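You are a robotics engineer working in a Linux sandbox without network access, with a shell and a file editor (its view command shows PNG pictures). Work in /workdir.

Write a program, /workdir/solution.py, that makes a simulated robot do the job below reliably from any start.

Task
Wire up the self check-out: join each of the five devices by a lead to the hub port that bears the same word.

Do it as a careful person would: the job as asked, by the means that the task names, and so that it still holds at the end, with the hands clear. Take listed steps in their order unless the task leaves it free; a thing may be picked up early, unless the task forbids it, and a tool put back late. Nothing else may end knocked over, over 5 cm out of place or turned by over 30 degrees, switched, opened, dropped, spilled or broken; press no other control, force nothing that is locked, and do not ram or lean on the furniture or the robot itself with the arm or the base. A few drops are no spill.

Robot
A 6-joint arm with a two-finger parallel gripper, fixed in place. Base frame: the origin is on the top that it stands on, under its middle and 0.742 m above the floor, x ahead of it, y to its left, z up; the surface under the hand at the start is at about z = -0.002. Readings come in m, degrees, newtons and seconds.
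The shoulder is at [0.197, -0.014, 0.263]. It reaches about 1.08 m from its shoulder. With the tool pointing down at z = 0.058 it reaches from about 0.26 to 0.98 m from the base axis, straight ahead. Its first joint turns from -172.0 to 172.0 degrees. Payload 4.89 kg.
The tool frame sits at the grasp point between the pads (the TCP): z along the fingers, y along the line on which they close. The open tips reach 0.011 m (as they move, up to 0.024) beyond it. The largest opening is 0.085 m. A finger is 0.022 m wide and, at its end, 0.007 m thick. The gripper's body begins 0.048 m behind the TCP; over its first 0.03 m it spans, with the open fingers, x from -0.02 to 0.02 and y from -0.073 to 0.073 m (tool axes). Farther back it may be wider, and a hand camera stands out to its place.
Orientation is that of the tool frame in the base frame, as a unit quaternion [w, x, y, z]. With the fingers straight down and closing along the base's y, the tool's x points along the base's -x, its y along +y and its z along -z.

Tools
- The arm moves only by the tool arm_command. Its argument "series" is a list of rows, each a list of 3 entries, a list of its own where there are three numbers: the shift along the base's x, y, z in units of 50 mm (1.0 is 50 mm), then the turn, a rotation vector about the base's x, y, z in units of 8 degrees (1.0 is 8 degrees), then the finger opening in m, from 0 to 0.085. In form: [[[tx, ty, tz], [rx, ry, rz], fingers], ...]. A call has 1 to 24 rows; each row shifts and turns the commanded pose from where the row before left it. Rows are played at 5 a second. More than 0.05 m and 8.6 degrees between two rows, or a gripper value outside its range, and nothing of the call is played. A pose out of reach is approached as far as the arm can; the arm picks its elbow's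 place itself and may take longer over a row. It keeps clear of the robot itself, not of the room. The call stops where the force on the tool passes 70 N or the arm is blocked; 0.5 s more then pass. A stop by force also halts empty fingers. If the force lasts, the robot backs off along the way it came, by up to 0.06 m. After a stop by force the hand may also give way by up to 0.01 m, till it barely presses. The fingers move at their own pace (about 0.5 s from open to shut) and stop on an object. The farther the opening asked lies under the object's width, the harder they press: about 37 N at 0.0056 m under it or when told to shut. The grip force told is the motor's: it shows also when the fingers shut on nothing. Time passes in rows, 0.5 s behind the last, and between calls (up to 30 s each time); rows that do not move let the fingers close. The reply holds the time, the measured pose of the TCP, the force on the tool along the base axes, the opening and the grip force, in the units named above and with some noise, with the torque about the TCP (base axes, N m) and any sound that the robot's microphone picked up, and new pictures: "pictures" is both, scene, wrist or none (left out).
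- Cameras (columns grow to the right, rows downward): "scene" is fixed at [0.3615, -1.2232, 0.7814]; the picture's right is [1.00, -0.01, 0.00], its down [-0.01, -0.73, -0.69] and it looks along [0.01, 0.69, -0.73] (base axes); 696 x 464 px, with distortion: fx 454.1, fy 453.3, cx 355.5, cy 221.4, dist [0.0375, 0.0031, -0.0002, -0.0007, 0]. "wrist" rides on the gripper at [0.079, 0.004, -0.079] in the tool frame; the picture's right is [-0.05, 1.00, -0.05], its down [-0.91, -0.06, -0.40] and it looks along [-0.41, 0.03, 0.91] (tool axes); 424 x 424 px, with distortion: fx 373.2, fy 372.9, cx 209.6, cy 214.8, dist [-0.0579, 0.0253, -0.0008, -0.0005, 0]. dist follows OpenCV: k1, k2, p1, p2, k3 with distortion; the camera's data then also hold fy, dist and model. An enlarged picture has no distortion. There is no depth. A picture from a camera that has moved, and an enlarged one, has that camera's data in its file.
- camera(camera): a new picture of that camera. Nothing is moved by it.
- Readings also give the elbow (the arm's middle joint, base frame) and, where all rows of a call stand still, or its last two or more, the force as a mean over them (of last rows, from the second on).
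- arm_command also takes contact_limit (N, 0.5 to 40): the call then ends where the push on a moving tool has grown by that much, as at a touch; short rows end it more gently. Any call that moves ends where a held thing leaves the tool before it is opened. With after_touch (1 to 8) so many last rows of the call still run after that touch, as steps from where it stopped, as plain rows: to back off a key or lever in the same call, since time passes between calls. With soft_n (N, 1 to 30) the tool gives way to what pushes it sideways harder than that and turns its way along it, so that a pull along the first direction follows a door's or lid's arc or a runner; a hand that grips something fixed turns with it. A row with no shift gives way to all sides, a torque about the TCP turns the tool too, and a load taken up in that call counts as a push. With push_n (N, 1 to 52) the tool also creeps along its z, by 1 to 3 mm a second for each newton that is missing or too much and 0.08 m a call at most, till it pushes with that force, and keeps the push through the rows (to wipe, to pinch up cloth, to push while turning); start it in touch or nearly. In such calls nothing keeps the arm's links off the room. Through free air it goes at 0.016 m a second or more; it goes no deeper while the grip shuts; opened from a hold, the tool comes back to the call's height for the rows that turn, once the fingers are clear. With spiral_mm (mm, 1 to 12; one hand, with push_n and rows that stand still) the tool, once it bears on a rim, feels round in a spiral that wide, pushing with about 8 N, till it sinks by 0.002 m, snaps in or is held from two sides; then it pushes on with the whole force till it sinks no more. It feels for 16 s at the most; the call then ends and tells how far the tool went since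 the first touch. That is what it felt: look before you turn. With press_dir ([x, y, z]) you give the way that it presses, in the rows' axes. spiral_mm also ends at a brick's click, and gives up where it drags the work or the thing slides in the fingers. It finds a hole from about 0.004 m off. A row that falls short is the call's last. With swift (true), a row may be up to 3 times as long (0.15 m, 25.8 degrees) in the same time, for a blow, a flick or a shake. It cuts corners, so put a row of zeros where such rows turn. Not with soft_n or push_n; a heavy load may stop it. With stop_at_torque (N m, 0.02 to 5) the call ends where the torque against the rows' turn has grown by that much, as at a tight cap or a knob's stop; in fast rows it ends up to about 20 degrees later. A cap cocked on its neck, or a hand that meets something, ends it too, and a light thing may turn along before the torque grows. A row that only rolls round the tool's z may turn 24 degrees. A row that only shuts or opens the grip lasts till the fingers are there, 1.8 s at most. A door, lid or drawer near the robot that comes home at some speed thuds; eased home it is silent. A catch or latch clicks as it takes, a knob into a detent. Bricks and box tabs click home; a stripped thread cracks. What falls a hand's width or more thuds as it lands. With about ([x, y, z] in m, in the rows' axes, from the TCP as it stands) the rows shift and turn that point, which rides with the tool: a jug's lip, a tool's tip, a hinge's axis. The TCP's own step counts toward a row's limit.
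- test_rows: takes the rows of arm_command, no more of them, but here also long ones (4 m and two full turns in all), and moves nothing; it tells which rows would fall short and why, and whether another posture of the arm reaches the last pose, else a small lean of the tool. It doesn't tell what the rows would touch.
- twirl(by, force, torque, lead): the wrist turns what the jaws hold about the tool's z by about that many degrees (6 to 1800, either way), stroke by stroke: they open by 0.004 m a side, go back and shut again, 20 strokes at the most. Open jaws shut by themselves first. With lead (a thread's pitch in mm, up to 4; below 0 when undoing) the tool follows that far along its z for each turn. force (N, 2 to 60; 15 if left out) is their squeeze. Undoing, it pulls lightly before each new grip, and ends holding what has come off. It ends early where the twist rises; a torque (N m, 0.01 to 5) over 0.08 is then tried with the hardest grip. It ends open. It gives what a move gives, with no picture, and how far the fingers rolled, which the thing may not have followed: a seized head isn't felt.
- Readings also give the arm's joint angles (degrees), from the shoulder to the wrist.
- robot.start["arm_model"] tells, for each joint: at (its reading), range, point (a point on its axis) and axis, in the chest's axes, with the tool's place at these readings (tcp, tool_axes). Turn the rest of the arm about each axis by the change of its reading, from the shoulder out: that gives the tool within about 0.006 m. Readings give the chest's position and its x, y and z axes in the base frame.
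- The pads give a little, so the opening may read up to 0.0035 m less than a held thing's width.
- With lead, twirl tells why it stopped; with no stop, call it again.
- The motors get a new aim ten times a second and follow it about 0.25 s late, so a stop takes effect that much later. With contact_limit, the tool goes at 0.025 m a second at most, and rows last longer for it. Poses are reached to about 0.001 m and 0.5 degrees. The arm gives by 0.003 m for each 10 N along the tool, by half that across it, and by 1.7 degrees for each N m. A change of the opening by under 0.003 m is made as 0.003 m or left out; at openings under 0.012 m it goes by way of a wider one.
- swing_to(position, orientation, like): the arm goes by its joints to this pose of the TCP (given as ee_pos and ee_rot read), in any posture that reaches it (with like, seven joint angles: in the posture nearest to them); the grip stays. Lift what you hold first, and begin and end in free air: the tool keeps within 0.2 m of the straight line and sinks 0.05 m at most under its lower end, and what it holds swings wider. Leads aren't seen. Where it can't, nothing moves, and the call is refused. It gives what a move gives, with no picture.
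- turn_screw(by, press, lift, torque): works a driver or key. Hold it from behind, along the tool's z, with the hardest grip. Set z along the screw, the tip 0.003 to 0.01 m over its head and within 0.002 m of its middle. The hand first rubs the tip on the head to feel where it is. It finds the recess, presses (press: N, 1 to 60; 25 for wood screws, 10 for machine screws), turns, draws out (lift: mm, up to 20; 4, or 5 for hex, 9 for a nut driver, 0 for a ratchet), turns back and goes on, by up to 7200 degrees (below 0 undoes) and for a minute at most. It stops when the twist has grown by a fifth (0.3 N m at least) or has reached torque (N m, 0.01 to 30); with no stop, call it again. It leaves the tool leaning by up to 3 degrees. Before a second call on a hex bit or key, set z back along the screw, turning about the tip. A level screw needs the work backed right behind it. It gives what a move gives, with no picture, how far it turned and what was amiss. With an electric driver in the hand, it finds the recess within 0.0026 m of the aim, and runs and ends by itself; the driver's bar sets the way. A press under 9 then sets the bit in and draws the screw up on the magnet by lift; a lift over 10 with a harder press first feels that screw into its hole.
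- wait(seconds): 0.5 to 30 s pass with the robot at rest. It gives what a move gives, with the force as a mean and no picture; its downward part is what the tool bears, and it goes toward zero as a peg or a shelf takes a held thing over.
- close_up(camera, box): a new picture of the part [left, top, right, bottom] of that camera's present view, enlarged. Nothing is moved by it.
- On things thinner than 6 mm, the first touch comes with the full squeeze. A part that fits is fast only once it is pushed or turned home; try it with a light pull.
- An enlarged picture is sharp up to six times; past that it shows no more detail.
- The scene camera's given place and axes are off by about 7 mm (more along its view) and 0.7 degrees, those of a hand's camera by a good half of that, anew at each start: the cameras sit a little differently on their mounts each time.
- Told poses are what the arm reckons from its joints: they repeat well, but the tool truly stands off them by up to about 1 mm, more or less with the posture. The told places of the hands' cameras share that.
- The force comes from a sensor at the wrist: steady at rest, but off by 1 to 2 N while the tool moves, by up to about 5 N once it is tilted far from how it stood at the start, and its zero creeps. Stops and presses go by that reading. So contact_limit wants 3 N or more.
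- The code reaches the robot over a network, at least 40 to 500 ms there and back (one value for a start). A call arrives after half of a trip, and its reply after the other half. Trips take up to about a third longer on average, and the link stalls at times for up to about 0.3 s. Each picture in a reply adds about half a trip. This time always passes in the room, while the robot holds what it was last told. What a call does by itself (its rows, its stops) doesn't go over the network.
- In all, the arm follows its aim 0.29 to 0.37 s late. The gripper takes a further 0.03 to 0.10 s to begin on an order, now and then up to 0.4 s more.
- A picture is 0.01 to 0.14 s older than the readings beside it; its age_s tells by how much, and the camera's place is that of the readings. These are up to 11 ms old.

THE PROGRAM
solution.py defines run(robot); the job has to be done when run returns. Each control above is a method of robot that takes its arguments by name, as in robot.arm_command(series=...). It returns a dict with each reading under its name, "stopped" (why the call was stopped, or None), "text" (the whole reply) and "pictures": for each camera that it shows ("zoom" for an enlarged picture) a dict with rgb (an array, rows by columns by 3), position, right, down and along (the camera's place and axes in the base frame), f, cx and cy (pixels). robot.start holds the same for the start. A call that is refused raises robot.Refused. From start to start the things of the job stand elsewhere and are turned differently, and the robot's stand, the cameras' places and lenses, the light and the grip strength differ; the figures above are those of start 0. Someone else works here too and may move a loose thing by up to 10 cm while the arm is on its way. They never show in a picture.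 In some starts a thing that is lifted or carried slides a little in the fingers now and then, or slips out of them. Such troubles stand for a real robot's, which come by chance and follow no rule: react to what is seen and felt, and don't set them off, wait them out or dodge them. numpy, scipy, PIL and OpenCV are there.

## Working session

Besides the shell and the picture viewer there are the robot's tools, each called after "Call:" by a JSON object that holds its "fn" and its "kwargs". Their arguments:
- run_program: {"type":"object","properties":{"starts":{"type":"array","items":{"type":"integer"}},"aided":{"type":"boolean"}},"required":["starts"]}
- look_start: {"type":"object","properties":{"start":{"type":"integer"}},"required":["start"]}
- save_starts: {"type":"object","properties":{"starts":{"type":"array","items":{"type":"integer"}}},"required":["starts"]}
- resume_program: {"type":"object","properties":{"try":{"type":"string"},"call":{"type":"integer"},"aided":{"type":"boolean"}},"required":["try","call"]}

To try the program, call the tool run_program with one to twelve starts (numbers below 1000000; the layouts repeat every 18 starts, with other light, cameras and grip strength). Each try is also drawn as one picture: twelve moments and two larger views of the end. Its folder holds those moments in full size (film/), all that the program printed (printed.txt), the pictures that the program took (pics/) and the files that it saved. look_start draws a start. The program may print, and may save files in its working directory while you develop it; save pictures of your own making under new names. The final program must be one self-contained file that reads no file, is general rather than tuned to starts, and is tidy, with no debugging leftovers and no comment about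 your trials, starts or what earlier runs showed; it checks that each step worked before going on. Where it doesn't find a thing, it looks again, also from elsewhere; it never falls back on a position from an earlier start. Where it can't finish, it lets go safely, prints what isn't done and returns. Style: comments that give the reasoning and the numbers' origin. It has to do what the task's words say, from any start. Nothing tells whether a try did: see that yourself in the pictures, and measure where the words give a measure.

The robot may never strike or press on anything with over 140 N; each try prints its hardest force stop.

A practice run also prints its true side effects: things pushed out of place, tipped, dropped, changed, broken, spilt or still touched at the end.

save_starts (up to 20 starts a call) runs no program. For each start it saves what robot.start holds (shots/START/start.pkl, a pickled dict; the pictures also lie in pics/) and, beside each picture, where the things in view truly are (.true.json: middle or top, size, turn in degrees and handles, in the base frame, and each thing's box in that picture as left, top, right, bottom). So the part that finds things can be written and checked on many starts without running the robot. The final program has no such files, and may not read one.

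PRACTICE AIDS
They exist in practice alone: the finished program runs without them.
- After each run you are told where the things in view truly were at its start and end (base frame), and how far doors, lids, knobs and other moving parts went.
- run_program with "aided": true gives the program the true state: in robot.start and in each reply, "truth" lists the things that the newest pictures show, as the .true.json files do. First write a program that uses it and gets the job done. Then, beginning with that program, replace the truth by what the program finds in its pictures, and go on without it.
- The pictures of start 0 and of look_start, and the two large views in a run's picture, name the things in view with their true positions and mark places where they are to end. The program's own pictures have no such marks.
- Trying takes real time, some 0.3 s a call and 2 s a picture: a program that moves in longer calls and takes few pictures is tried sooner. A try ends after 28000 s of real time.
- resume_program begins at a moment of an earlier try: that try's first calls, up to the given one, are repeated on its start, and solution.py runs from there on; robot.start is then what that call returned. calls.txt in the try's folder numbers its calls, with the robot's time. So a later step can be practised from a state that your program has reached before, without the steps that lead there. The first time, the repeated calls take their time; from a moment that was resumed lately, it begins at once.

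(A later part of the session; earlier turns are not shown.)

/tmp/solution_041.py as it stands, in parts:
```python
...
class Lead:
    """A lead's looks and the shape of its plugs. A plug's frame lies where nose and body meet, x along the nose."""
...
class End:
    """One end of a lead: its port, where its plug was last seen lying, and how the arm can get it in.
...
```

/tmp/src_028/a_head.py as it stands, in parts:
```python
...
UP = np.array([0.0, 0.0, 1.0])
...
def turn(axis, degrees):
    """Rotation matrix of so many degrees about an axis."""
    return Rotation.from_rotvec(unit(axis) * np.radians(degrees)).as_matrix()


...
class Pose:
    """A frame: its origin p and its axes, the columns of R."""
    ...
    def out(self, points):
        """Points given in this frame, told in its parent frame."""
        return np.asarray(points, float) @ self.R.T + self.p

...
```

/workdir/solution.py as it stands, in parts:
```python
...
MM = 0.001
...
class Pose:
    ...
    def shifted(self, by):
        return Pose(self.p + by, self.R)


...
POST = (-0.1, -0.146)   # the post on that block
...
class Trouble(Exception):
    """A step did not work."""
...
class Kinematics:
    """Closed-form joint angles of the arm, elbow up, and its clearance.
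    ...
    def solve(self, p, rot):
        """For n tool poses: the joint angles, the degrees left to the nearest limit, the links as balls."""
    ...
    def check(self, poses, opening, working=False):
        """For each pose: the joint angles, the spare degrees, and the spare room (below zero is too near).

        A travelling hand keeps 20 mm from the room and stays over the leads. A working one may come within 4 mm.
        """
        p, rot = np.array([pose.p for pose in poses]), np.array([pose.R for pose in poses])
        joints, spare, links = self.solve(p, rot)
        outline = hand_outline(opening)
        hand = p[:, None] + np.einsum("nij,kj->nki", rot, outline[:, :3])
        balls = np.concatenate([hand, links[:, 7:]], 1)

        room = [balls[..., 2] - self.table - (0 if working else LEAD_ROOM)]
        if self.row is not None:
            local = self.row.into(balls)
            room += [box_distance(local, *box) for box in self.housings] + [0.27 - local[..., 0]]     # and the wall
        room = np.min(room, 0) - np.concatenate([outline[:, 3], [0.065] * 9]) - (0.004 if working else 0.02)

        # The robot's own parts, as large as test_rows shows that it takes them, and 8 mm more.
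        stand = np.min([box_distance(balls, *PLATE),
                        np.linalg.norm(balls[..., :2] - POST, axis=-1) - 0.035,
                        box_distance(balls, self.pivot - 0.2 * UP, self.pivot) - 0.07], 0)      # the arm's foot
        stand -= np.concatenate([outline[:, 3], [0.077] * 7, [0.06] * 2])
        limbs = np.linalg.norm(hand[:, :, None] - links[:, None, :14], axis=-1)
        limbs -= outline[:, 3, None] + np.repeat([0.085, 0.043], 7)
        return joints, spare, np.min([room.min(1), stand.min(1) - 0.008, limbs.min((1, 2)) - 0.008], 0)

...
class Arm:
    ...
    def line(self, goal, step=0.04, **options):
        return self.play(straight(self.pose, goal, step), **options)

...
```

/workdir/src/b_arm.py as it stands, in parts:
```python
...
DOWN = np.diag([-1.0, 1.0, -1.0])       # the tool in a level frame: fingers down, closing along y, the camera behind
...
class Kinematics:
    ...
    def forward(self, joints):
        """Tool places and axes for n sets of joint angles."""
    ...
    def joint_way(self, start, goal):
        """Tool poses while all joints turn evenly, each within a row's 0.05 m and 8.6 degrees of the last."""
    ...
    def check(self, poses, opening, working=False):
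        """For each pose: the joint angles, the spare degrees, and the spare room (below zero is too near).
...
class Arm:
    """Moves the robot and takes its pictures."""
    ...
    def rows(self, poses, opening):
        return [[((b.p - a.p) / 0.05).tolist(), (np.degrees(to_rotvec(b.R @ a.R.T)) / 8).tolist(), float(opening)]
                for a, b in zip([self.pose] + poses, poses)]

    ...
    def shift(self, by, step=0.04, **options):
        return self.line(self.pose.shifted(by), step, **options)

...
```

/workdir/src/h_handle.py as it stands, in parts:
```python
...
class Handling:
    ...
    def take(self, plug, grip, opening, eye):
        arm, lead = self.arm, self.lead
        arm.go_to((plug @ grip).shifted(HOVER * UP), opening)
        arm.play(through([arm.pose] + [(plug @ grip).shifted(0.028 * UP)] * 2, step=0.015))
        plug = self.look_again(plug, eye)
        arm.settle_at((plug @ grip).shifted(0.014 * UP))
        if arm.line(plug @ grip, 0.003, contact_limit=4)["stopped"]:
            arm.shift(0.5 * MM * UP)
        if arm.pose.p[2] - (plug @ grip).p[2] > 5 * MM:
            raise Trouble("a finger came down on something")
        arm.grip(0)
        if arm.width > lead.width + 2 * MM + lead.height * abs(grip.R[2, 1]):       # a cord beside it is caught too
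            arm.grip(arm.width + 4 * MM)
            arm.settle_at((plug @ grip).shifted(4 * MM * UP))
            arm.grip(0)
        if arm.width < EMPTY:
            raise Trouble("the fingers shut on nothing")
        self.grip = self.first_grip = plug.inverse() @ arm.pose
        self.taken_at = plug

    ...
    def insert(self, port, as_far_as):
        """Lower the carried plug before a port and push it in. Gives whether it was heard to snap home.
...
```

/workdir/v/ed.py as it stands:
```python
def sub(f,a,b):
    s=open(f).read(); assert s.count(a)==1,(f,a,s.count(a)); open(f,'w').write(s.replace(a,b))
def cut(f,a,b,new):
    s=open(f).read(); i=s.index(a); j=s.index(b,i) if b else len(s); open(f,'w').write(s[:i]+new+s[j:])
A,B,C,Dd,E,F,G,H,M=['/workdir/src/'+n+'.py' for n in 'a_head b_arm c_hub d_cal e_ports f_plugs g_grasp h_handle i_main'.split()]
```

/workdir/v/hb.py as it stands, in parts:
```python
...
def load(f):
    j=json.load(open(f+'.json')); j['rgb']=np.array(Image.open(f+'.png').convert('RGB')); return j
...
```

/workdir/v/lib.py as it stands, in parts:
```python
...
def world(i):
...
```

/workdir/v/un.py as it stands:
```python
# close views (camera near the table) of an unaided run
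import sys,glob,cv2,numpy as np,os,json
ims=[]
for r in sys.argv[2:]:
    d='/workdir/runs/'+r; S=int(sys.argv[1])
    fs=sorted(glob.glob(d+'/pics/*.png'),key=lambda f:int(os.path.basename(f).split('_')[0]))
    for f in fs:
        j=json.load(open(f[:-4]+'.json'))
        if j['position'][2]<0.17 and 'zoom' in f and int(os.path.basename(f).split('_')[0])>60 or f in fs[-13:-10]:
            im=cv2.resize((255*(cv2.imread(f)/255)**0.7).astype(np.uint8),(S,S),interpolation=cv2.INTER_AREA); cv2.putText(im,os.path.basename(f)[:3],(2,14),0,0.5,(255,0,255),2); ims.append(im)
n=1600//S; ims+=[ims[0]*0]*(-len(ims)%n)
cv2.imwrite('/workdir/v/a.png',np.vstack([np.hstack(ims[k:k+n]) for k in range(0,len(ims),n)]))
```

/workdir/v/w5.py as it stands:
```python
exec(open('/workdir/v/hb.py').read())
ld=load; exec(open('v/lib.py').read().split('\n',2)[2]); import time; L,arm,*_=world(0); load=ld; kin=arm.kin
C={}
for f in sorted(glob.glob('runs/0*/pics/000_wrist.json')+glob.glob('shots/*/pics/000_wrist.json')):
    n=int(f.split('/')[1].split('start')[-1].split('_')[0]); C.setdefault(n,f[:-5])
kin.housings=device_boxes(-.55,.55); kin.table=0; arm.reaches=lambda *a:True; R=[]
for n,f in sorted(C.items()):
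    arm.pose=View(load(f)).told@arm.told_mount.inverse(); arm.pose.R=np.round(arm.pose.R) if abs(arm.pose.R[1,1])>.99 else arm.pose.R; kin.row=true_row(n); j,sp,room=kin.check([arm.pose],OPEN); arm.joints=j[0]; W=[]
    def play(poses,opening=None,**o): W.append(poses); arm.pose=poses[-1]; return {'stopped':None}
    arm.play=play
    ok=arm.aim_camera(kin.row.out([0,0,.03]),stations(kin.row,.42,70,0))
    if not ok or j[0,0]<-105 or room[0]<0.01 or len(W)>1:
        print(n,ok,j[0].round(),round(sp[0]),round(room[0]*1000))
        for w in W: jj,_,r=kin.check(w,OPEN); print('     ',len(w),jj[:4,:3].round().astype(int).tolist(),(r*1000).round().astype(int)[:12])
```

Call:
{"fn": "resume_program", "kwargs": {"try": "041_start8105", "call": 207}}

```text
start 8105: the program ran to its end; ended at 228 s after 17 calls; force stops 0; side effects: none; picture: runs/043_start8105/film.png
truly, at the start (base frame, m): grey lead middle [0.703, -0.315, -0.001]; grey plug middle [0.669, -0.386, -0.001], turned -159.0 degrees; grey plug middle [0.779, -0.367, 0.0], turned -160.0 degrees; black lead middle [0.779, -0.335, -0.004]; black plug middle [0.595, -0.411, -0.001], turned 164.0 degrees; black plug middle [0.894, -0.46, -0.001], turned 146.0 degrees; yellow lead middle [0.298, -0.202, -0.004]; yellow plug middle [0.496, -0.369, 0.0], turned 171.0 degrees; yellow plug middle [0.087, -0.297, 0.0], turned -153.0 degrees; blue lead middle [0.32, -0.249, -0.004]; blue plug middle [0.47, -0.348, 0.0], turned -171.0 degrees; blue plug middle [0.176, -0.332, 0.0], turned -172.0 degrees; red lead middle [0.309, -0.354, -0.004]; red plug middle [0.377, -0.397, 0.0], turned -156.0 degrees; red plug middle [0.294, -0.419, 0.0], turned -147.0 degrees
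truly, at the end (base frame, m): grey lead middle [0.703, -0.315, -0.001]; grey plug middle [0.669, -0.386, -0.001], turned -159.0 degrees; grey plug middle [0.779, -0.367, 0.0], turned -160.0 degrees; black lead middle [0.779, -0.335, -0.004]; black plug middle [0.595, -0.411, -0.001], turned 164.0 degrees; black plug middle [0.894, -0.46, -0.001], turned 146.0 degrees; yellow lead middle [0.303, -0.226, -0.004]; yellow plug middle [0.496, -0.369, 0.0], turned 172.0 degrees; yellow plug middle [0.125, -0.373, 0.0], turned -156.0 degrees; blue lead middle [0.32, -0.249, -0.004]; blue plug middle [0.47, -0.348, 0.0], turned -171.0 degrees; blue plug middle [0.176, -0.332, 0.0], turned -172.0 degrees; red lead middle [0.309, -0.354, -0.004]; red plug middle [0.377, -0.397, 0.0], turned -156.0 degrees; red plug middle [0.294, -0.419, 0.0], turned -147.0 degrees
.6,  -40. ]), [(35, 20), (9, 23), (58, 29)], 93) would fall short: row 1 (row 1: the arm would meet the robot's body; short by 0.039 m and 0.0 degrees; no clear posture reaches the last pose from here; it does with the 
(0, 0, 0.03) (array([-106.1,    9.1,  150.4,  167.1,   83.6,  -40. ]), [(64, 20), (8, 28), (64, 29)], 93) every row is in reach
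(0.03, 0, 0) (array([-100.6,   17.6,  150.3,  176.2,   84.3,  -34.6]), [(45, 20), (25, 26), (65, 29)], 93) every row is in reach
(-0.03, 0, 0) (array([-111.5,   16.5,  151.6,  175.2,   82.9,  -45.4]), [(45, 20), (-9, 28), (56, 29)], 94) would fall short: row 1 (row 1: the arm would meet the robot's body; short by 0.03 m and 0.0 degrees; no clear posture reaches the last pose from here; it does with the t
(0, 0.03, 0) (array([-107.8,   15.1,  156. ,  178.5,   83.3,  -41.7]), [(22, 20), (4, 29), (26, 29)], 93) every row is in reach
(0, -0.03, 0) (array([-104.7,   19. ,  146.5,  173.3,   83.7,  -38.6]), [(72, 20), (13, 26), (89, 28)], 93) every row is in reach
(0.002, 0, -0.039) (array([-105.7,   27.9,  151.2,  186.8,   83.6,  -39.6]), [(35, 20), (10, 23), (58, 29)], 93) would fall short: row 1 (row 1: the arm would meet the robot's body; short by 0.039 m and 0.0 degrees; another posture of the arm reaches the last pose)
(0.005, 0, -0.039) (array([-105.2,   28. ,  151.2,  186.8,   83.7,  -39.1]), [(35, 20), (12, 23), (58, 29)], 93) every row is in reach
(0.01, 0, -0.039) (array([-104.3,   28. ,  151. ,  186.9,   83.8,  -38.2]), [(35, 20), (15, 23), (59, 29)], 93) every row is in reach
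(0, -0.002, -0.039) (array([-106. ,   27.9,  151. ,  186.5,   83.6,  -39.9]), [(37, 20), (9, 23), (60, 29)], 93) would fall short: row 1 (row 1: the arm would meet the robot's body; short by 0.039 m and 0.0 degrees; no clear posture reaches the last pose from here; it does with the 
(0, -0.005, -0.039) (array([-105.8,   28. ,  150.5,  186.1,   83.6,  -39.7]), [(40, 20), (10, 23), (63, 29)], 93) would fall short: row 1 (row 1: the arm would meet the robot's body; short by 0.039 m and 0.0 degrees; another posture of the arm reaches the last pose)
(0, -0.01, -0.039) (array([-105.6,   28. ,  149.7,  185.4,   83.6,  -39.5]), [(45, 20), (11, 23), (68, 29)], 93) would fall short: row 1 (row 1: the arm would meet the robot's body; short by 0.04 m and 0.0 degrees; another posture of the arm reaches the last pose)
(0, -0.02, -0.039) (array([-105.1,   28.2,  148.1,  184. ,   83.7,  -39. ]), [(55, 20), (13, 23), (79, 29)], 93) every row is in reach
```

```bash
cd /workdir && (cat src/a_head.py src/b_arm.py; cat <<'E'

def run(robot):
    import pickle
    arm=Arm(robot); kin=arm.kin; w=arm.width
    arm.shift([0.06,-0.03,0.05])
    rng=np.random.default_rng(0); out=[]
    def pose(j): return Pose(*(x[0] for x in kin.forward([j])))
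    while len(out)<70:
        r=rng.uniform(0.33,0.85); z=rng.uniform(0.02,0.1) if len(out)%3 else rng.uniform(0.1,0.3)
        P=Pose([0.16,-r,z],turn(UP,rng.uniform(-140,30))@turn((0,1,0),-rng.uniform(-10,45))@DOWN)
        j,s,room=kin.check([P],w,True); j=j[0]; j[0]=-93
        j2,s,room=kin.check([pose(j)],w,True)
        if s[0]<4 or room[0]<0.004: continue
        way=kin.joint_way(arm.joints,j); way=way[::-1-len(way)//20][::-1]
        def ok(sw): return "short by" not in robot.test_rows(series=arm.rows(way+[pose([sw,*j[1:]])],w))["text"]
        lo,hi=-98,-122
        if not ok(lo): continue
        for _ in range(7):
            m=(lo+hi)/2
            if ok(m): lo=m
            else: hi=m
        out.append([(lo+hi)/2,*j[1:]])
    pickle.dump(out,open("lim.pkl","wb")); print(len(out))
E
) > solution.py
```

```text
(no output)
```

Call:
{"fn": "resume_program", "kwargs": {"try": "041_start8105", "call": 207}}

```text
start 8105: the program ran to its end; ended at 311 s after 562 calls; force stops 0; side effects: none; picture: runs/044_start8105/film.png
truly, at the start (base frame, m): grey lead middle [0.703, -0.315, -0.001]; grey plug middle [0.669, -0.386, -0.001], turned -159.0 degrees; grey plug middle [0.779, -0.367, 0.0], turned -160.0 degrees; black lead middle [0.779, -0.335, -0.004]; black plug middle [0.595, -0.411, -0.001], turned 164.0 degrees; black plug middle [0.894, -0.46, -0.001], turned 146.0 degrees; yellow lead middle [0.298, -0.202, -0.004]; yellow plug middle [0.496, -0.369, 0.0], turned 171.0 degrees; yellow plug middle [0.087, -0.297, 0.0], turned -153.0 degrees; blue lead middle [0.32, -0.249, -0.004]; blue plug middle [0.47, -0.348, 0.0], turned -171.0 degrees; blue plug middle [0.176, -0.332, 0.0], turned -172.0 degrees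; red lead middle [0.309, -0.354, -0.004]; red plug middle [0.377, -0.397, 0.0], turned -156.0 degrees; red plug middle [0.294, -0.419, 0.0], turned -147.0 degrees
truly, at the end (base frame, m): grey lead middle [0.703, -0.315, -0.001]; grey plug middle [0.669, -0.386, -0.001], turned -159.0 degrees; grey plug middle [0.779, -0.367, 0.0], turned -160.0 degrees; black lead middle [0.779, -0.335, -0.004]; black plug middle [0.595, -0.411, -0.001], turned 164.0 degrees; black plug middle [0.894, -0.46, -0.001], turned 146.0 degrees; yellow lead middle [0.303, -0.226, -0.004]; yellow plug middle [0.496, -0.369, 0.0], turned 172.0 degrees; yellow plug middle [0.125, -0.373, 0.0], turned -156.0 degrees; blue lead middle [0.32, -0.249, -0.004]; blue plug middle [0.47, -0.348, 0.0], turned -171.0 degrees; blue plug middle [0.176, -0.332, 0.0], turned -172.0 degrees; red lead middle [0.309, -0.354, -0.004]; red plug middle [0.377, -0.397, 0.0], turned -156.0 degrees; red plug middle [0.294, -0.419, 0.0], turned -147.0 degrees
70
```

```bash
cd /workdir && cat src/*.py > solution.py && cat > v/lim.py <<'E'
import sys,pickle,glob,numpy as np
sys.path.insert(0,'/workdir'); from solution import *
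np.set_printoptions(precision=1,suppress=True,linewidth=200)
J=np.array(pickle.load(open(glob.glob('/workdir/runs/044_*/**/lim.pkl',recursive=True)[0],'rb')))
kin=Kinematics(pickle.load(open('/workdir/shots/5/start.pkl','rb')))
p,R=kin.forward(J); j,s,links=kin.solve(p,R)
d=(np.linalg.norm(links[...,:2]-POST,axis=-1)-0.035)*1000
for k in np.argsort(J[:,1]): print(J[k].round(0),J[k,0].round(1),d[k,:7].min().round(),d[k,7:14].min().round(),d[k,7:14].argmin(),d[k,14:].round())
E
python3 v/lim.py
```

```text
[-108.  -19.  136.  113.   55.  -95.] -108.4 273.0 80.0 6 [206. 234.]
[-108.   -8.  121.  110.   74. -101.] -108.2 274.0 79.0 4 [230. 285.]
[-110.   -5.  122.   81.   65. -150.] -109.9 271.0 73.0 4 [228. 273.]
[-107.    5.  148.  185.   63.  -36.] -106.7 256.0 83.0 5 [212. 234.]
[-107.    7.  141.  189.  102.   14.] -106.7 247.0 83.0 4 [221. 252.]
[-107.   10.  143.  136.   74. -137.] -106.9 238.0 83.0 4 [219. 259.]
[-115.   10.  109.  126.   97.   48.] -114.6 220.0 57.0 2 [274. 351.]
[-106.   11.  149.  167.   87.  -22.] -106.2 237.0 86.0 5 [214. 245.]
[-107.   11.  142.  154.   87.  -91.] -107.3 233.0 82.0 4 [219. 263.]
[-115.   12.  125.  136.   88. -106.] -114.8 213.0 59.0 2 [233. 301.]
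[-108.   13.  141.  149.   97.  -55.] -108.2 227.0 79.0 3 [219. 266.]
[-106.   15.  148.  173.   97.   34.] -106.2 227.0 85.0 4 [215. 247.]
[-108.   16.  142.  163.   85.  -47.] -107.8 222.0 80.0 3 [218. 263.]
[-113.   17.  133.  128.   61. -130.] -113.5 204.0 61.0 2 [220. 276.]
[-109.   20.   96.  108.   75. -116.] -108.8 212.0 77.0 1 [354. 436.]
[-109.   20.  109.  148.   95.   15.] -108.8 211.0 77.0 1 [317. 392.]
[-110.   21.  138.  135.   52. -127.] -109.9 207.0 73.0 2 [221. 268.]
[-109.   22.  131.  120.   60. -142.] -109.0 209.0 76.0 1 [246. 298.]
[-110.   25.   95.  122.   95. -115.] -109.7 205.0 74.0 0 [368. 452.]
[-106.   26.  150.  184.   71.  -65.] -106.2 216.0 85.0 0 [214. 244.]
[-109.   26.  121.  157.   81.  -42.] -109.2 206.0 75.0 0 [283. 355.]
[-110.   27.  103.  134.   83.  -57.] -110.3 203.0 72.0 0 [347. 429.]
[-110.   27.  123.  145.   53.  -98.] -109.5 205.0 74.0 0 [275. 347.]
[-109.   28.  131.  183.   94.    9.] -109.2 207.0 76.0 0 [246. 304.]
[-111.   29.   87.  119.   79.  -73.] -111.4 199.0 68.0 0 [394. 481.]
[-111.   30.  117.  145.   93.  -44.] -111.2 200.0 70.0 0 [291. 368.]
[-111.   30.  116.  134.   73. -128.] -111.4 199.0 70.0 0 [295. 370.]
[-111.   30.  124.  154.   89.  -69.] -110.8 201.0 72.0 0 [266. 338.]
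[-112.   31.  106.  133.   81. -116.] -112.0 197.0 69.0 0 [333. 415.]
[-112.   32.  106.  130.   89.    7.] -112.2 196.0 69.0 0 [334. 417.]
[-112.   32.  100.  154.   65.  -46.] -112.2 196.0 69.0 0 [357. 436.]
[-111.   32.  125.  155.   49.  -93.] -111.4 199.0 72.0 0 [259. 330.]
[-112.   32.  114.  157.   93.   18.] -112.0 197.0 70.0 0 [301. 379.]
[-113.   32.   72.   87.   63. -124.] -112.5 195.0 68.0 0 [433. 519.]
[-113.   33.   93.  129.   75.  -79.] -112.7 194.0 69.0 0 [382. 468.]
[-113.   33.  121.  136.   60. -123.] -112.9 194.0 70.0 0 [272. 343.]
[-113.   33.  117.  168.  103.   34.] -112.9 194.0 70.0 0 [288. 362.]
[-113.   34.  126.  184.  116.   45.] -112.5 195.0 71.0 0 [250. 313.]
[-113.   34.  101.  135.  100.  -88.] -113.5 192.0 70.0 0 [353. 438.]
[-113.   35.  124.  179.   79.  -28.] -113.5 192.0 71.0 0 [256. 323.]
[-114.   35.   86.  114.   84.   38.] -113.7 191.0 72.0 0 [408. 496.]
[-114.   36.  120.  178.   62.  -49.] -114.4 189.0 71.0 0 [270. 340.]
[-114.   37.  102.  139.   92.  -97.] -114.4 189.0 72.0 0 [347. 432.]
[-115.   37.  125.  180.  103.   35.] -115.0 187.0 71.0 0 [245. 313.]
[-115.   37.  104.  179.   91.    1.] -115.0 187.0 73.0 0 [337. 404.]
[-115.   38.   92.  122.   77. -120.] -115.2 187.0 75.0 0 [389. 477.]
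[-107.   39.  156.  222.   53.  -50.] -106.5 215.0 84.0 5 [211. 221.]
[-117.   40.  112.  138.   51. -110.] -116.8 181.0 74.0 0 [297. 377.]
[-118.   42.   63.  101.   81. -119.] -117.8 177.0 80.0 0 [469. 561.]
[-114.   44.  139.  213.   57.  -43.] -114.0 190.0 88.0 6 [200. 241.]
[-122.   45.   92.  151.   63.  -61.] -121.5 163.0 79.0 0 [375. 463.]
[-122.   47.   55.  112.   82.  -36.] -121.9 162.0 86.0 0 [487. 579.]
[-122.   47.   87.  147.   90.   -2.] -121.9 162.0 88.0 0 [397. 486.]
[-122.   49.   93.  175.   88.   -3.] -121.9 162.0 97.0 0 [365. 441.]
[-122.   49.   92.  153.   51.  -72.] -121.9 162.0 97.0 0 [373. 461.]
[-122.   50.   81.  145.   89.   -4.] -121.9 162.0 100.0 0 [420. 509.]
[-122.   50.   68.  118.   90.  -76.] -121.9 162.0 100.0 0 [466. 560.]
[-122.   51.   77.  128.   88.  -89.] -121.9 162.0 103.0 0 [436. 528.]
[-122.   51.  110.  198.   74.  -20.] -121.9 162.0 105.0 0 [281. 348.]
[-122.   51.   54.   90.   62. -120.] -121.9 162.0 105.0 0 [503. 594.]
[-122.   52.   77.   95.   60. -143.] -121.9 162.0 106.0 0 [436. 513.]
[-122.   52.   64.  114.   90.  -10.] -121.9 162.0 107.0 0 [482. 576.]
[-122.   52.   58.  121.   94.   19.] -121.9 162.0 107.0 0 [495. 588.]
[-122.   53.   87.  165.  102.   25.] -121.9 163.0 113.0 0 [393. 476.]
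[-122.   54.   67.  120.   91.  -37.] -121.9 163.0 115.0 0 [475. 569.]
[-122.   54.   80.  155.  111.   43.] -121.9 163.0 115.0 0 [426. 512.]
[-122.   55.   96.  195.   80.  -10.] -121.9 163.0 119.0 0 [346. 410.]
[-122.   62.   56.  113.   87.   34.] -121.9 163.0 143.0 0 [512. 606.]
[-122.   62.   58.  120.   97.  -97.] -121.9 163.0 144.0 0 [508. 603.]
[-122.   66.   47.   82.   58. -138.] -121.9 162.0 156.0 0 [538. 619.]
```

```bash
cd /workdir && cat >> v/lim.py <<'E'
print()
ok=J[:,0]>-121
extra=np.array([[-106.1,17.0,151.1,175.6,83.6,-40.1],[-105.45,28,151,186,83.6,-39.5]])
JJ=np.vstack([J[ok],extra]); p,R=kin.forward(JJ); j,s,links=kin.solve(p,R)
def dist(P): return (np.linalg.norm(links[:,7:14,:2]-P,axis=-1).min(1)-0.035)*1000
for y in np.arange(-0.20,-0.09,0.01):
    for x in (-0.09,-0.1,-0.11):
        d=dist((x,y)); print(x,round(y,3),d.max().round(),d.mean().round(),d.min().round(),(d.max()-d.mean()).round(1),end=' | ')
    print()
print(dist(POST)[-2:])
E
python3 v/lim.py | tail -14; cat v/s14.py; python3 v/s14.py
```

```text
-0.09 -0.2 67.0 43.0 22.0 24.2 | -0.1 -0.2 77.0 52.0 28.0 25.2 | -0.11 -0.2 87.0 61.0 36.0 26.1 | 
-0.09 -0.19 67.0 46.0 30.0 21.1 | -0.1 -0.19 77.0 55.0 36.0 22.1 | -0.11 -0.19 87.0 64.0 43.0 23.0 | 
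-0.09 -0.18 69.0 50.0 33.0 18.6 | -0.1 -0.18 79.0 59.0 42.0 19.6 | -0.11 -0.18 89.0 68.0 50.0 20.5 | 
-0.09 -0.17 71.0 55.0 37.0 16.5 | -0.1 -0.17 81.0 63.0 46.0 17.6 | -0.11 -0.17 91.0 72.0 55.0 18.6 | 
-0.09 -0.16 74.0 60.0 43.0 14.7 | -0.1 -0.16 84.0 68.0 51.0 15.8 | -0.11 -0.16 93.0 76.0 60.0 16.9 | 
-0.09 -0.15 80.0 64.0 47.0 15.6 | -0.1 -0.15 87.0 73.0 56.0 14.4 | -0.11 -0.15 96.0 81.0 65.0 15.4 | 
-0.09 -0.14 89.0 70.0 50.0 19.5 | -0.1 -0.14 93.0 78.0 59.0 15.5 | -0.11 -0.14 100.0 86.0 69.0 14.2 | 
-0.09 -0.13 99.0 76.0 54.0 23.3 | -0.1 -0.13 102.0 83.0 63.0 19.2 | -0.11 -0.13 107.0 91.0 73.0 15.5 | 
-0.09 -0.12 108.0 81.0 58.0 26.9 | -0.1 -0.12 112.0 89.0 67.0 22.8 | -0.11 -0.12 116.0 97.0 76.0 19.1 | 
-0.09 -0.11 118.0 88.0 63.0 30.4 | -0.1 -0.11 121.0 95.0 72.0 26.3 | -0.11 -0.11 125.0 102.0 81.0 22.6 | 
-0.09 -0.1 128.0 94.0 68.0 33.7 | -0.1 -0.1 130.0 101.0 77.0 29.7 | -0.11 -0.1 134.0 108.0 86.0 25.9 | 
-0.09 -0.09 137.0 100.0 71.0 36.9 | -0.1 -0.09 140.0 107.0 81.0 32.9 | -0.11 -0.09 143.0 114.0 90.0 29.2 | 
[85.5 88.5]
exec(open('v/lib.py').read())
from multiprocessing import Pool
PORT={'grey':(1,2),'black':(0,3),'yellow':(4,9),'blue':(5,8),'red':(6,7)}
def gname(lead,G):
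    for c in SQUARE_GRIPS+ROUGH_GRIPS:
        g=side_grip(lead,*c)
        if np.allclose(g.p,G.p) and np.allclose(g.R,G.R): return c
def one(i):
    L,arm,ports,sc,T=world(i); row=arm.kin.row; kin=arm.kin; ends=[]; t0=time.time()
    for n in LEADS:
        lead=Lead(n,sc); P=sorted([tpl(arm,t,lead) for t in T if t['name'].startswith(n)],key=lambda P:-row.into(P.p)[1])
        hub=[ports[k][1] for k in PORT[n] if 2<=k<=6][0]
        for p,k in zip(P,PORT[n]):
            e=End(kin,lead,ports[k][1],hub); e.plug=p; e.k=k; ends.append(e)
    pl=Planner(kin,ends); out='%d: '%i; worst=0
    while True:
        t=time.time(); plan=pl.choose(True); worst=max(worst,time.time()-t)
        if not plan: break
        e=plan.end; c=gname(e.lead,plan.grip); more=round((plan.opening-e.lead.width)*1000)
        out+='%d'%e.k+('i' if plan.posture<0 else '')+('' if c==(25,0) else str(c).replace(' ',''))+('' if more<5 else 'o%d'%more)
        if any(plan.sidestep): out+='S'
        if plan.resting_place: e.plug=plan.resting_place; e.tries+=0.5; out+='->%s%d '%((e.port.into(e.plug.p)[:2]*1000).round(),heading_of(row.R.T@e.plug.R[:,0]))
        else: e.plug=None; e.seated=True; out+='F ' if e.regrip else ' '
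    return out+' LEFT %s t %.1f/%.1f'%([e.k for e in ends if not e.seated],worst,time.time()-t0)
with Pool(2) as p:
    for o in p.map(one,range(18)): print(o)
0: 9(35,0,0,-15)o13->[-100.   62.]0 9F 1 6 7 5 8 0(10,0) 4 3 2  LEFT [] t 4.9/5.5
1: 1 6 7 5 8 0(10,0) 3 2 4(10,0) 9(0,0,-8,0)o6->[-70.  58.]-25 9(30,0)  LEFT [] t 2.6/3.2
2: 9(-5,0,0,0)->[-70.  68.]25 1 6 7 5 8(20,0) 0(40,0) 3 2 4 9(0,10)  LEFT [] t 1.1/1.8
3: 9(-5,0,0,0)->[-99.  52.]25 9(5,0)F 1 6 7 5 8 0 4 3 2  LEFT [] t 2.2/2.8
4: 0F 9(-10,0,0,15)o13->[-130.   30.]-25 1 2 7 5 6 9 4 3 8(25,0,-15,-15)o9->[-41.  20.]0 8  LEFT [] t 1.3/3.2
5: 9(-10,0,0,0)->[-70.  22.]24 1 6 7 3 2 9(10,0) 8(0,0)->[-101.  -30.]24 8(5,6) 0(0,0,8,15)o13->[-40. -53.]0 0 4(20,0,-8,0)o6->[-70. -14.]0 5 4  LEFT [] t 2.7/12.5
6: 9(20,0)F 1 5 6 8 7 0 3 4 2  LEFT [] t 0.1/0.6
7: 9(0,10) 1 2 6 7 8 3 4 5 0(10,0,15,0)o6->[-40. -75.]25 0(40,0)  LEFT [] t 2.7/6.6
8: 9(40,0,0,-15)o13->[-100.  -24.]-24 9(30,0)F 1 7 8 0(0,10) 3 2 5 4 6  LEFT [] t 3.5/6.9
9: 0i(0,0)->[ -70. -211.]25 0i(5,6) 1(20,0) 2(30,6) 7 8 3 4 5 6 9  LEFT [] t 1.7/2.4
10: 7 5 6 8 0 4 9(15,0) 3(30,12,-15,-15)o6->[-40.   2.]0 2 1 3  LEFT [] t 2.0/2.7
11: 1(15,0) 0(-5,0,0,0)->[-70. -72.]-25 6 7 8 0(0,10) 4 5 9(35,0) 3(-5,0,0,0)->[-70.   5.]0 2 3  LEFT [] t 1.4/6.6
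12: 1(10,0) 0(-25,0,8,-15)o13->[-70. -79.]-25 0i(10,0) 2 6 7 5 8 4 3 9(30,0)  LEFT [] t 3.3/5.7
13: 9(0,0,-8,0)o6->[-39.  23.]25 9i(5,3) 1 2 7 5 8 0 3 4 6(5,0,15,0)o6->[-40. -16.]-24 6  LEFT [] t 1.5/3.5
14: 9F 0(-30,0,0,0)->[-100.  -79.]25 0i(15,0) 1 2 6 7 5 8 3 4  LEFT [] t 1.8/2.4
15: 9F 0(-25,0,-8,0)o6->[-40.  72.]0 0i(0,10) 1 2(20,0) 5 6 7 8 4 3  LEFT [] t 2.8/6.6
16: 1 2 6 7 5 8 0 4 3 9(15,0)  LEFT [] t 0.1/0.6
17: 9(-10,0,0,0)->[-69. 115.]25 1 7 0(40,0) 3 2 4 5 6 9 8(20,0)  LEFT [] t 1.6/2.2
```

```bash
cd /workdir && export OMP_NUM_THREADS=1 && python3 - <<'E'
exec(open('v/ed.py').read())
sub(B,"axis=-1) - 0.035,","axis=-1) - 0.039,")
sub(H,'''        if arm.line(plug @ grip, 0.003, contact_limit=4)["stopped"]:
            arm.shift(0.5 * MM * UP)
        if arm.pose.p[2] - (plug @ grip).p[2] > 5 * MM:
            raise Trouble("a finger came down on something")
''','''        touched = arm.line(plug @ grip, 0.003, contact_limit=4)["stopped"]
        if touched:
            arm.shift(0.5 * MM * UP)
        if arm.pose.p[2] - (plug @ grip).p[2] > 5 * MM:
            raise Trouble("a finger came down on something" if touched else "the arm does not get down to the plug")
''')
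E
cat src/*.py > solution.py; python3 v/s14.py; python3 v/w1.py | tail -3; python3 v/w5.py | tail -3
```

```text
0: 9(35,0,0,-15)o13->[-100.   62.]0 9F 1 6 7 5 8 0(10,0) 4 3 2  LEFT [] t 5.1/5.7
1: 1 6 7 5 8 0(10,0) 3 2 4(5,0) 9(0,0,-8,0)o6->[-70.  58.]-25 9(30,0)  LEFT [] t 2.6/3.2
2: 9(-5,0,0,0)->[-70.  68.]25 1 6 7 5 8(20,0) 0(40,0) 3 2 4 9(0,10)  LEFT [] t 1.1/1.7
3: 9(-10,0,0,0)->[-99.  52.]0 9(5,0)F 1 6 7 5 8 0 4 3 2  LEFT [] t 4.4/5.0
4: 0F 9(-10,0,0,15)o13->[-130.   30.]-25 1 2 7 5 6 9 4 3 8(25,0,-15,-15)o9->[-41.  20.]0 8  LEFT [] t 1.4/3.2
5: 9(-15,0,0,0)->[-70.  22.]0 1 6 7 3 2 9(15,0) 8(0,0)->[-101.  -30.]24 8(5,6) 0(0,0,8,15)o13->[-40. -53.]0 0 4(20,0,-8,0)o6->[-70. -14.]0 5 4  LEFT [] t 2.4/11.1
6: 9(20,0)F 1 5 6 8 7 0 3 4 2  LEFT [] t 0.1/0.6
7: 9(0,10) 1 2 6 7 8 3 4 5 0(10,0,15,0)o6->[-40. -75.]25 0(40,0)  LEFT [] t 2.5/6.2
8: 9(40,0,0,-15)o13->[-100.  -24.]-24 9(30,0)F 1 7 8 0(0,10) 3 2 5 4 6  LEFT [] t 3.2/6.5
9: 0i(0,0)->[ -70. -211.]25 0i(5,6) 1(20,0) 2(30,6) 7 8 3 4 5 6 9  LEFT [] t 1.6/2.2
10: 7 5 6 8 0 4 9(15,0) 3(30,12,-15,-15)o6->[-40.   2.]0 2 1 3  LEFT [] t 1.8/2.5
11: 1(15,0) 0(-5,0,0,0)->[-70. -72.]-25 6 7 8 0(0,10) 4 5 9(35,0) 3(-5,0,0,0)->[-70.   5.]0 2 3  LEFT [] t 1.3/6.5
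12: 1(10,0) 0(-25,0,8,-15)o13->[-70. -79.]-25 0i(10,0) 2 6 7 5 8 4 3 9(30,0)  LEFT [] t 3.3/5.7
13: 9(0,0,-8,0)o6->[-39.  23.]25 9i(0,10) 1 2 7 5 8 0 3 4 6(5,0,15,0)o6->[-40. -16.]-24 6  LEFT [] t 1.4/3.1
14: 9F 0(-30,0,0,0)->[-100.  -79.]25 0i(15,0) 1 2 6 7 5 8 3 4(20,0)  LEFT [] t 1.8/2.4
15: 9F 0(-25,0,-8,0)o6->[-40.  72.]0 0i(0,10) 1 2(15,0) 5 6 7 8 4 3  LEFT [] t 2.8/6.7
16: 1 2 6 7 5 8 0 4 3 9(15,0)  LEFT [] t 0.1/0.6
17: 9(-10,0,0,0)->[-69. 115.]25 1 7 0(40,0) 3 2 4 5 6 9 8(20,0)  LEFT [] t 1.6/2.2
13 25 ['look-hover 0/300 (1s)', 'hover-look 0/200 (1s)', 'look-home 0/25 (0s)', 'home-in 0/25 (0s)', 'in-home 0/25 (0s)']
12 25 ['look-hover 0/300 (2s)', 'hover-look 0/200 (1s)', 'look-home 0/25 (0s)', 'home-in 0/25 (0s)', 'in-home 0/25 (0s)']
15 25 ['look-hover 0/300 (1s)', 'hover-look 0/200 (1s)', 'look-home 0/25 (0s)', 'home-in 0/25 (0s)', 'in-home 0/25 (0s)']
      11 [[-101, 13, 89], [-96, 12, 90], [-92, 11, 92], [-87, 11, 93]] [14 26 38 49 60 70 77 77 77 76 76]
500036 True [-123.   50.   15.   65.   90. -123.] 3 7
      15 [[-120, 48, 20], [-117, 46, 25], [-114, 43, 29], [-111, 41, 34]] [ 6  6  7 10 13 18 23 28 34 40 46 52]
```

```bash
cd /workdir && export OMP_NUM_THREADS=1 && python3 v/w5.py | grep -c True; python3 v/w5.py | grep -v "^ " | grep -v True; cat > v/s20.py <<'E'
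exec(open('v/lib.py').read())
PORT={'black':(0,3),'yellow':(9,4)}
for i in (0,1,2,3,4,5,6,7,8,9,12,13,14,15,17):
    L,arm,ports,sc,T=world(i); kin=arm.kin; row=kin.row; o='%d: '%i
    for n,(k,h) in PORT.items():
        lead=Lead(n,sc); s=''
        for d in np.arange(0,0.061,0.005):
            e=End(kin,lead,ports[k][1].shifted(row.R[:,1]*d*(1 if k==0 else -1)),ports[h][1])
            s+='-' if not e.grips else 'F' if e.regrip else 'i' if e.posture<0 else 'o'
        o+=' %s %s %s'%(n,ports[k][1].p[:2].round(2),s)
    print(o)
E
python3 v/s20.py; cp solution.py /tmp/new.py; cp /tmp/solution_041.py solution.py; echo; cat v/lib.py | head -5; python3 v/s20.py; cp /tmp/new.py solution.py
```

```text
21
0:  black [ 0.43 -0.09] ooooooooooooo yellow [ 0.6  -0.84] FFFFFFFFFFFFF
1:  black [ 0.39 -0.17] ooooooooooooo yellow [ 0.28 -0.94] oooFFFFFFFFFF
2:  black [ 0.89 -0.5 ] ooFFFFFFFFFFF yellow [ 0.12 -0.42] ooooooiiFFFFF
3:  black [ 0.8  -0.63] ooooFFFFFFFFF yellow [ 0.04 -0.45] FFFFFFFFFFFFF
4:  black [ 0.86 -0.6 ] FFFFFFFFFFFFF yellow [ 0.09 -0.46] oooFFFFiiFFFF
5:  black [ 0.88 -0.49] ooooooooFFFFF yellow [ 0.1  -0.45] oooiiiiiiFFFF
6:  black [ 0.78 -0.63] ooooooFFFFFFF yellow [ 0.03 -0.44] FFFFFFFFFFFFF
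7:  black [ 0.96 -0.38] ooFFFFFFFFFFF yellow [ 0.19 -0.42] ooooooooooooo
8:  black [ 0.46 -0.14] ooooooooooooo yellow [ 0.51 -0.91] FFFFFFFFFFF--
9:  black [ 0.3  -0.12] iiiiiiiiiiiii yellow [ 0.31 -0.9 ] ooooFFFFFFFFF
12:  black [ 0.37 -0.11] iiiiiiiiiiiii yellow [ 0.41 -0.89] ooFFFFFFFFFFF
13:  black [ 0.84 -0.56] oooooFFFFFFFF yellow [ 0.07 -0.44] iiiFFFFFFFFFF
14:  black [ 0.34 -0.16] iiiiiiiiiiiii yellow [ 0.38 -0.93] FFFFFFFFFFFFF
15:  black [ 0.35 -0.11] iiiiiiiiiiiii yellow [ 0.48 -0.87] FFFFFFFFFFFFF
17:  black [ 0.93 -0.44] ooFFFFFFFFFFF yellow [ 0.15 -0.42] oooooooooooii

import pickle,glob,os,sys,time
for _f in sorted(glob.glob('/workdir/src/*.py')): exec(compile(open(_f).read(),_f,'exec'))
def load(run,rgb=True):
    d='/workdir/runs/'+run
    L=pickle.load(open(d+'/log.pkl','rb'))
0:  black [ 0.43 -0.09] ooooooooooooo yellow [ 0.6  -0.84] FFFFFFFFFFFFF
1:  black [ 0.39 -0.17] ooooooooooooo yellow [ 0.28 -0.94] oooFFFFFFFFFF
2:  black [ 0.89 -0.5 ] ooFFFFFFFFFFF yellow [ 0.12 -0.42] ooooooiiFFFFF
3:  black [ 0.8  -0.63] ooooFFFFFFFFF yellow [ 0.04 -0.45] FFFFFFFFFFFFF
4:  black [ 0.86 -0.6 ] FFFFFFFFFFFFF yellow [ 0.09 -0.46] oooFFFFiiFFFF
5:  black [ 0.88 -0.49] ooooooooFFFFF yellow [ 0.1  -0.45] oooiiiiiiFFFF
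6:  black [ 0.78 -0.63] ooooooFFFFFFF yellow [ 0.03 -0.44] FFFFFFFFFFFFF
7:  black [ 0.96 -0.38] ooFFFFFFFFFFF yellow [ 0.19 -0.42] ooooooooooooo
8:  black [ 0.46 -0.14] ooooooooooooo yellow [ 0.51 -0.91] FFFFFFFFFFF--
9:  black [ 0.3  -0.12] iiiiiiiiiiiii yellow [ 0.31 -0.9 ] ooooFFFFFFFFF
12:  black [ 0.37 -0.11] iiiiiiiiiiiii yellow [ 0.41 -0.89] ooFFFFFFFFFFF
13:  black [ 0.84 -0.56] oooooFFFFFFFF yellow [ 0.07 -0.44] iiiFFFFFFFFFF
14:  black [ 0.34 -0.16] iiiiiiiiiiiii yellow [ 0.38 -0.93] FFFFFFFFFFFFF
15:  black [ 0.35 -0.11] iiiiiiiiiiiii yellow [ 0.48 -0.87] FFFFFFFFFFFFF
17:  black [ 0.93 -0.44] ooFFFFFFFFFFF yellow [ 0.15 -0.42] oooooooooooii
```

```bash
cd /workdir && export OMP_NUM_THREADS=1 && python3 v/un.py 160 041_start7214 041_start22005
```

```text
(no output)
```

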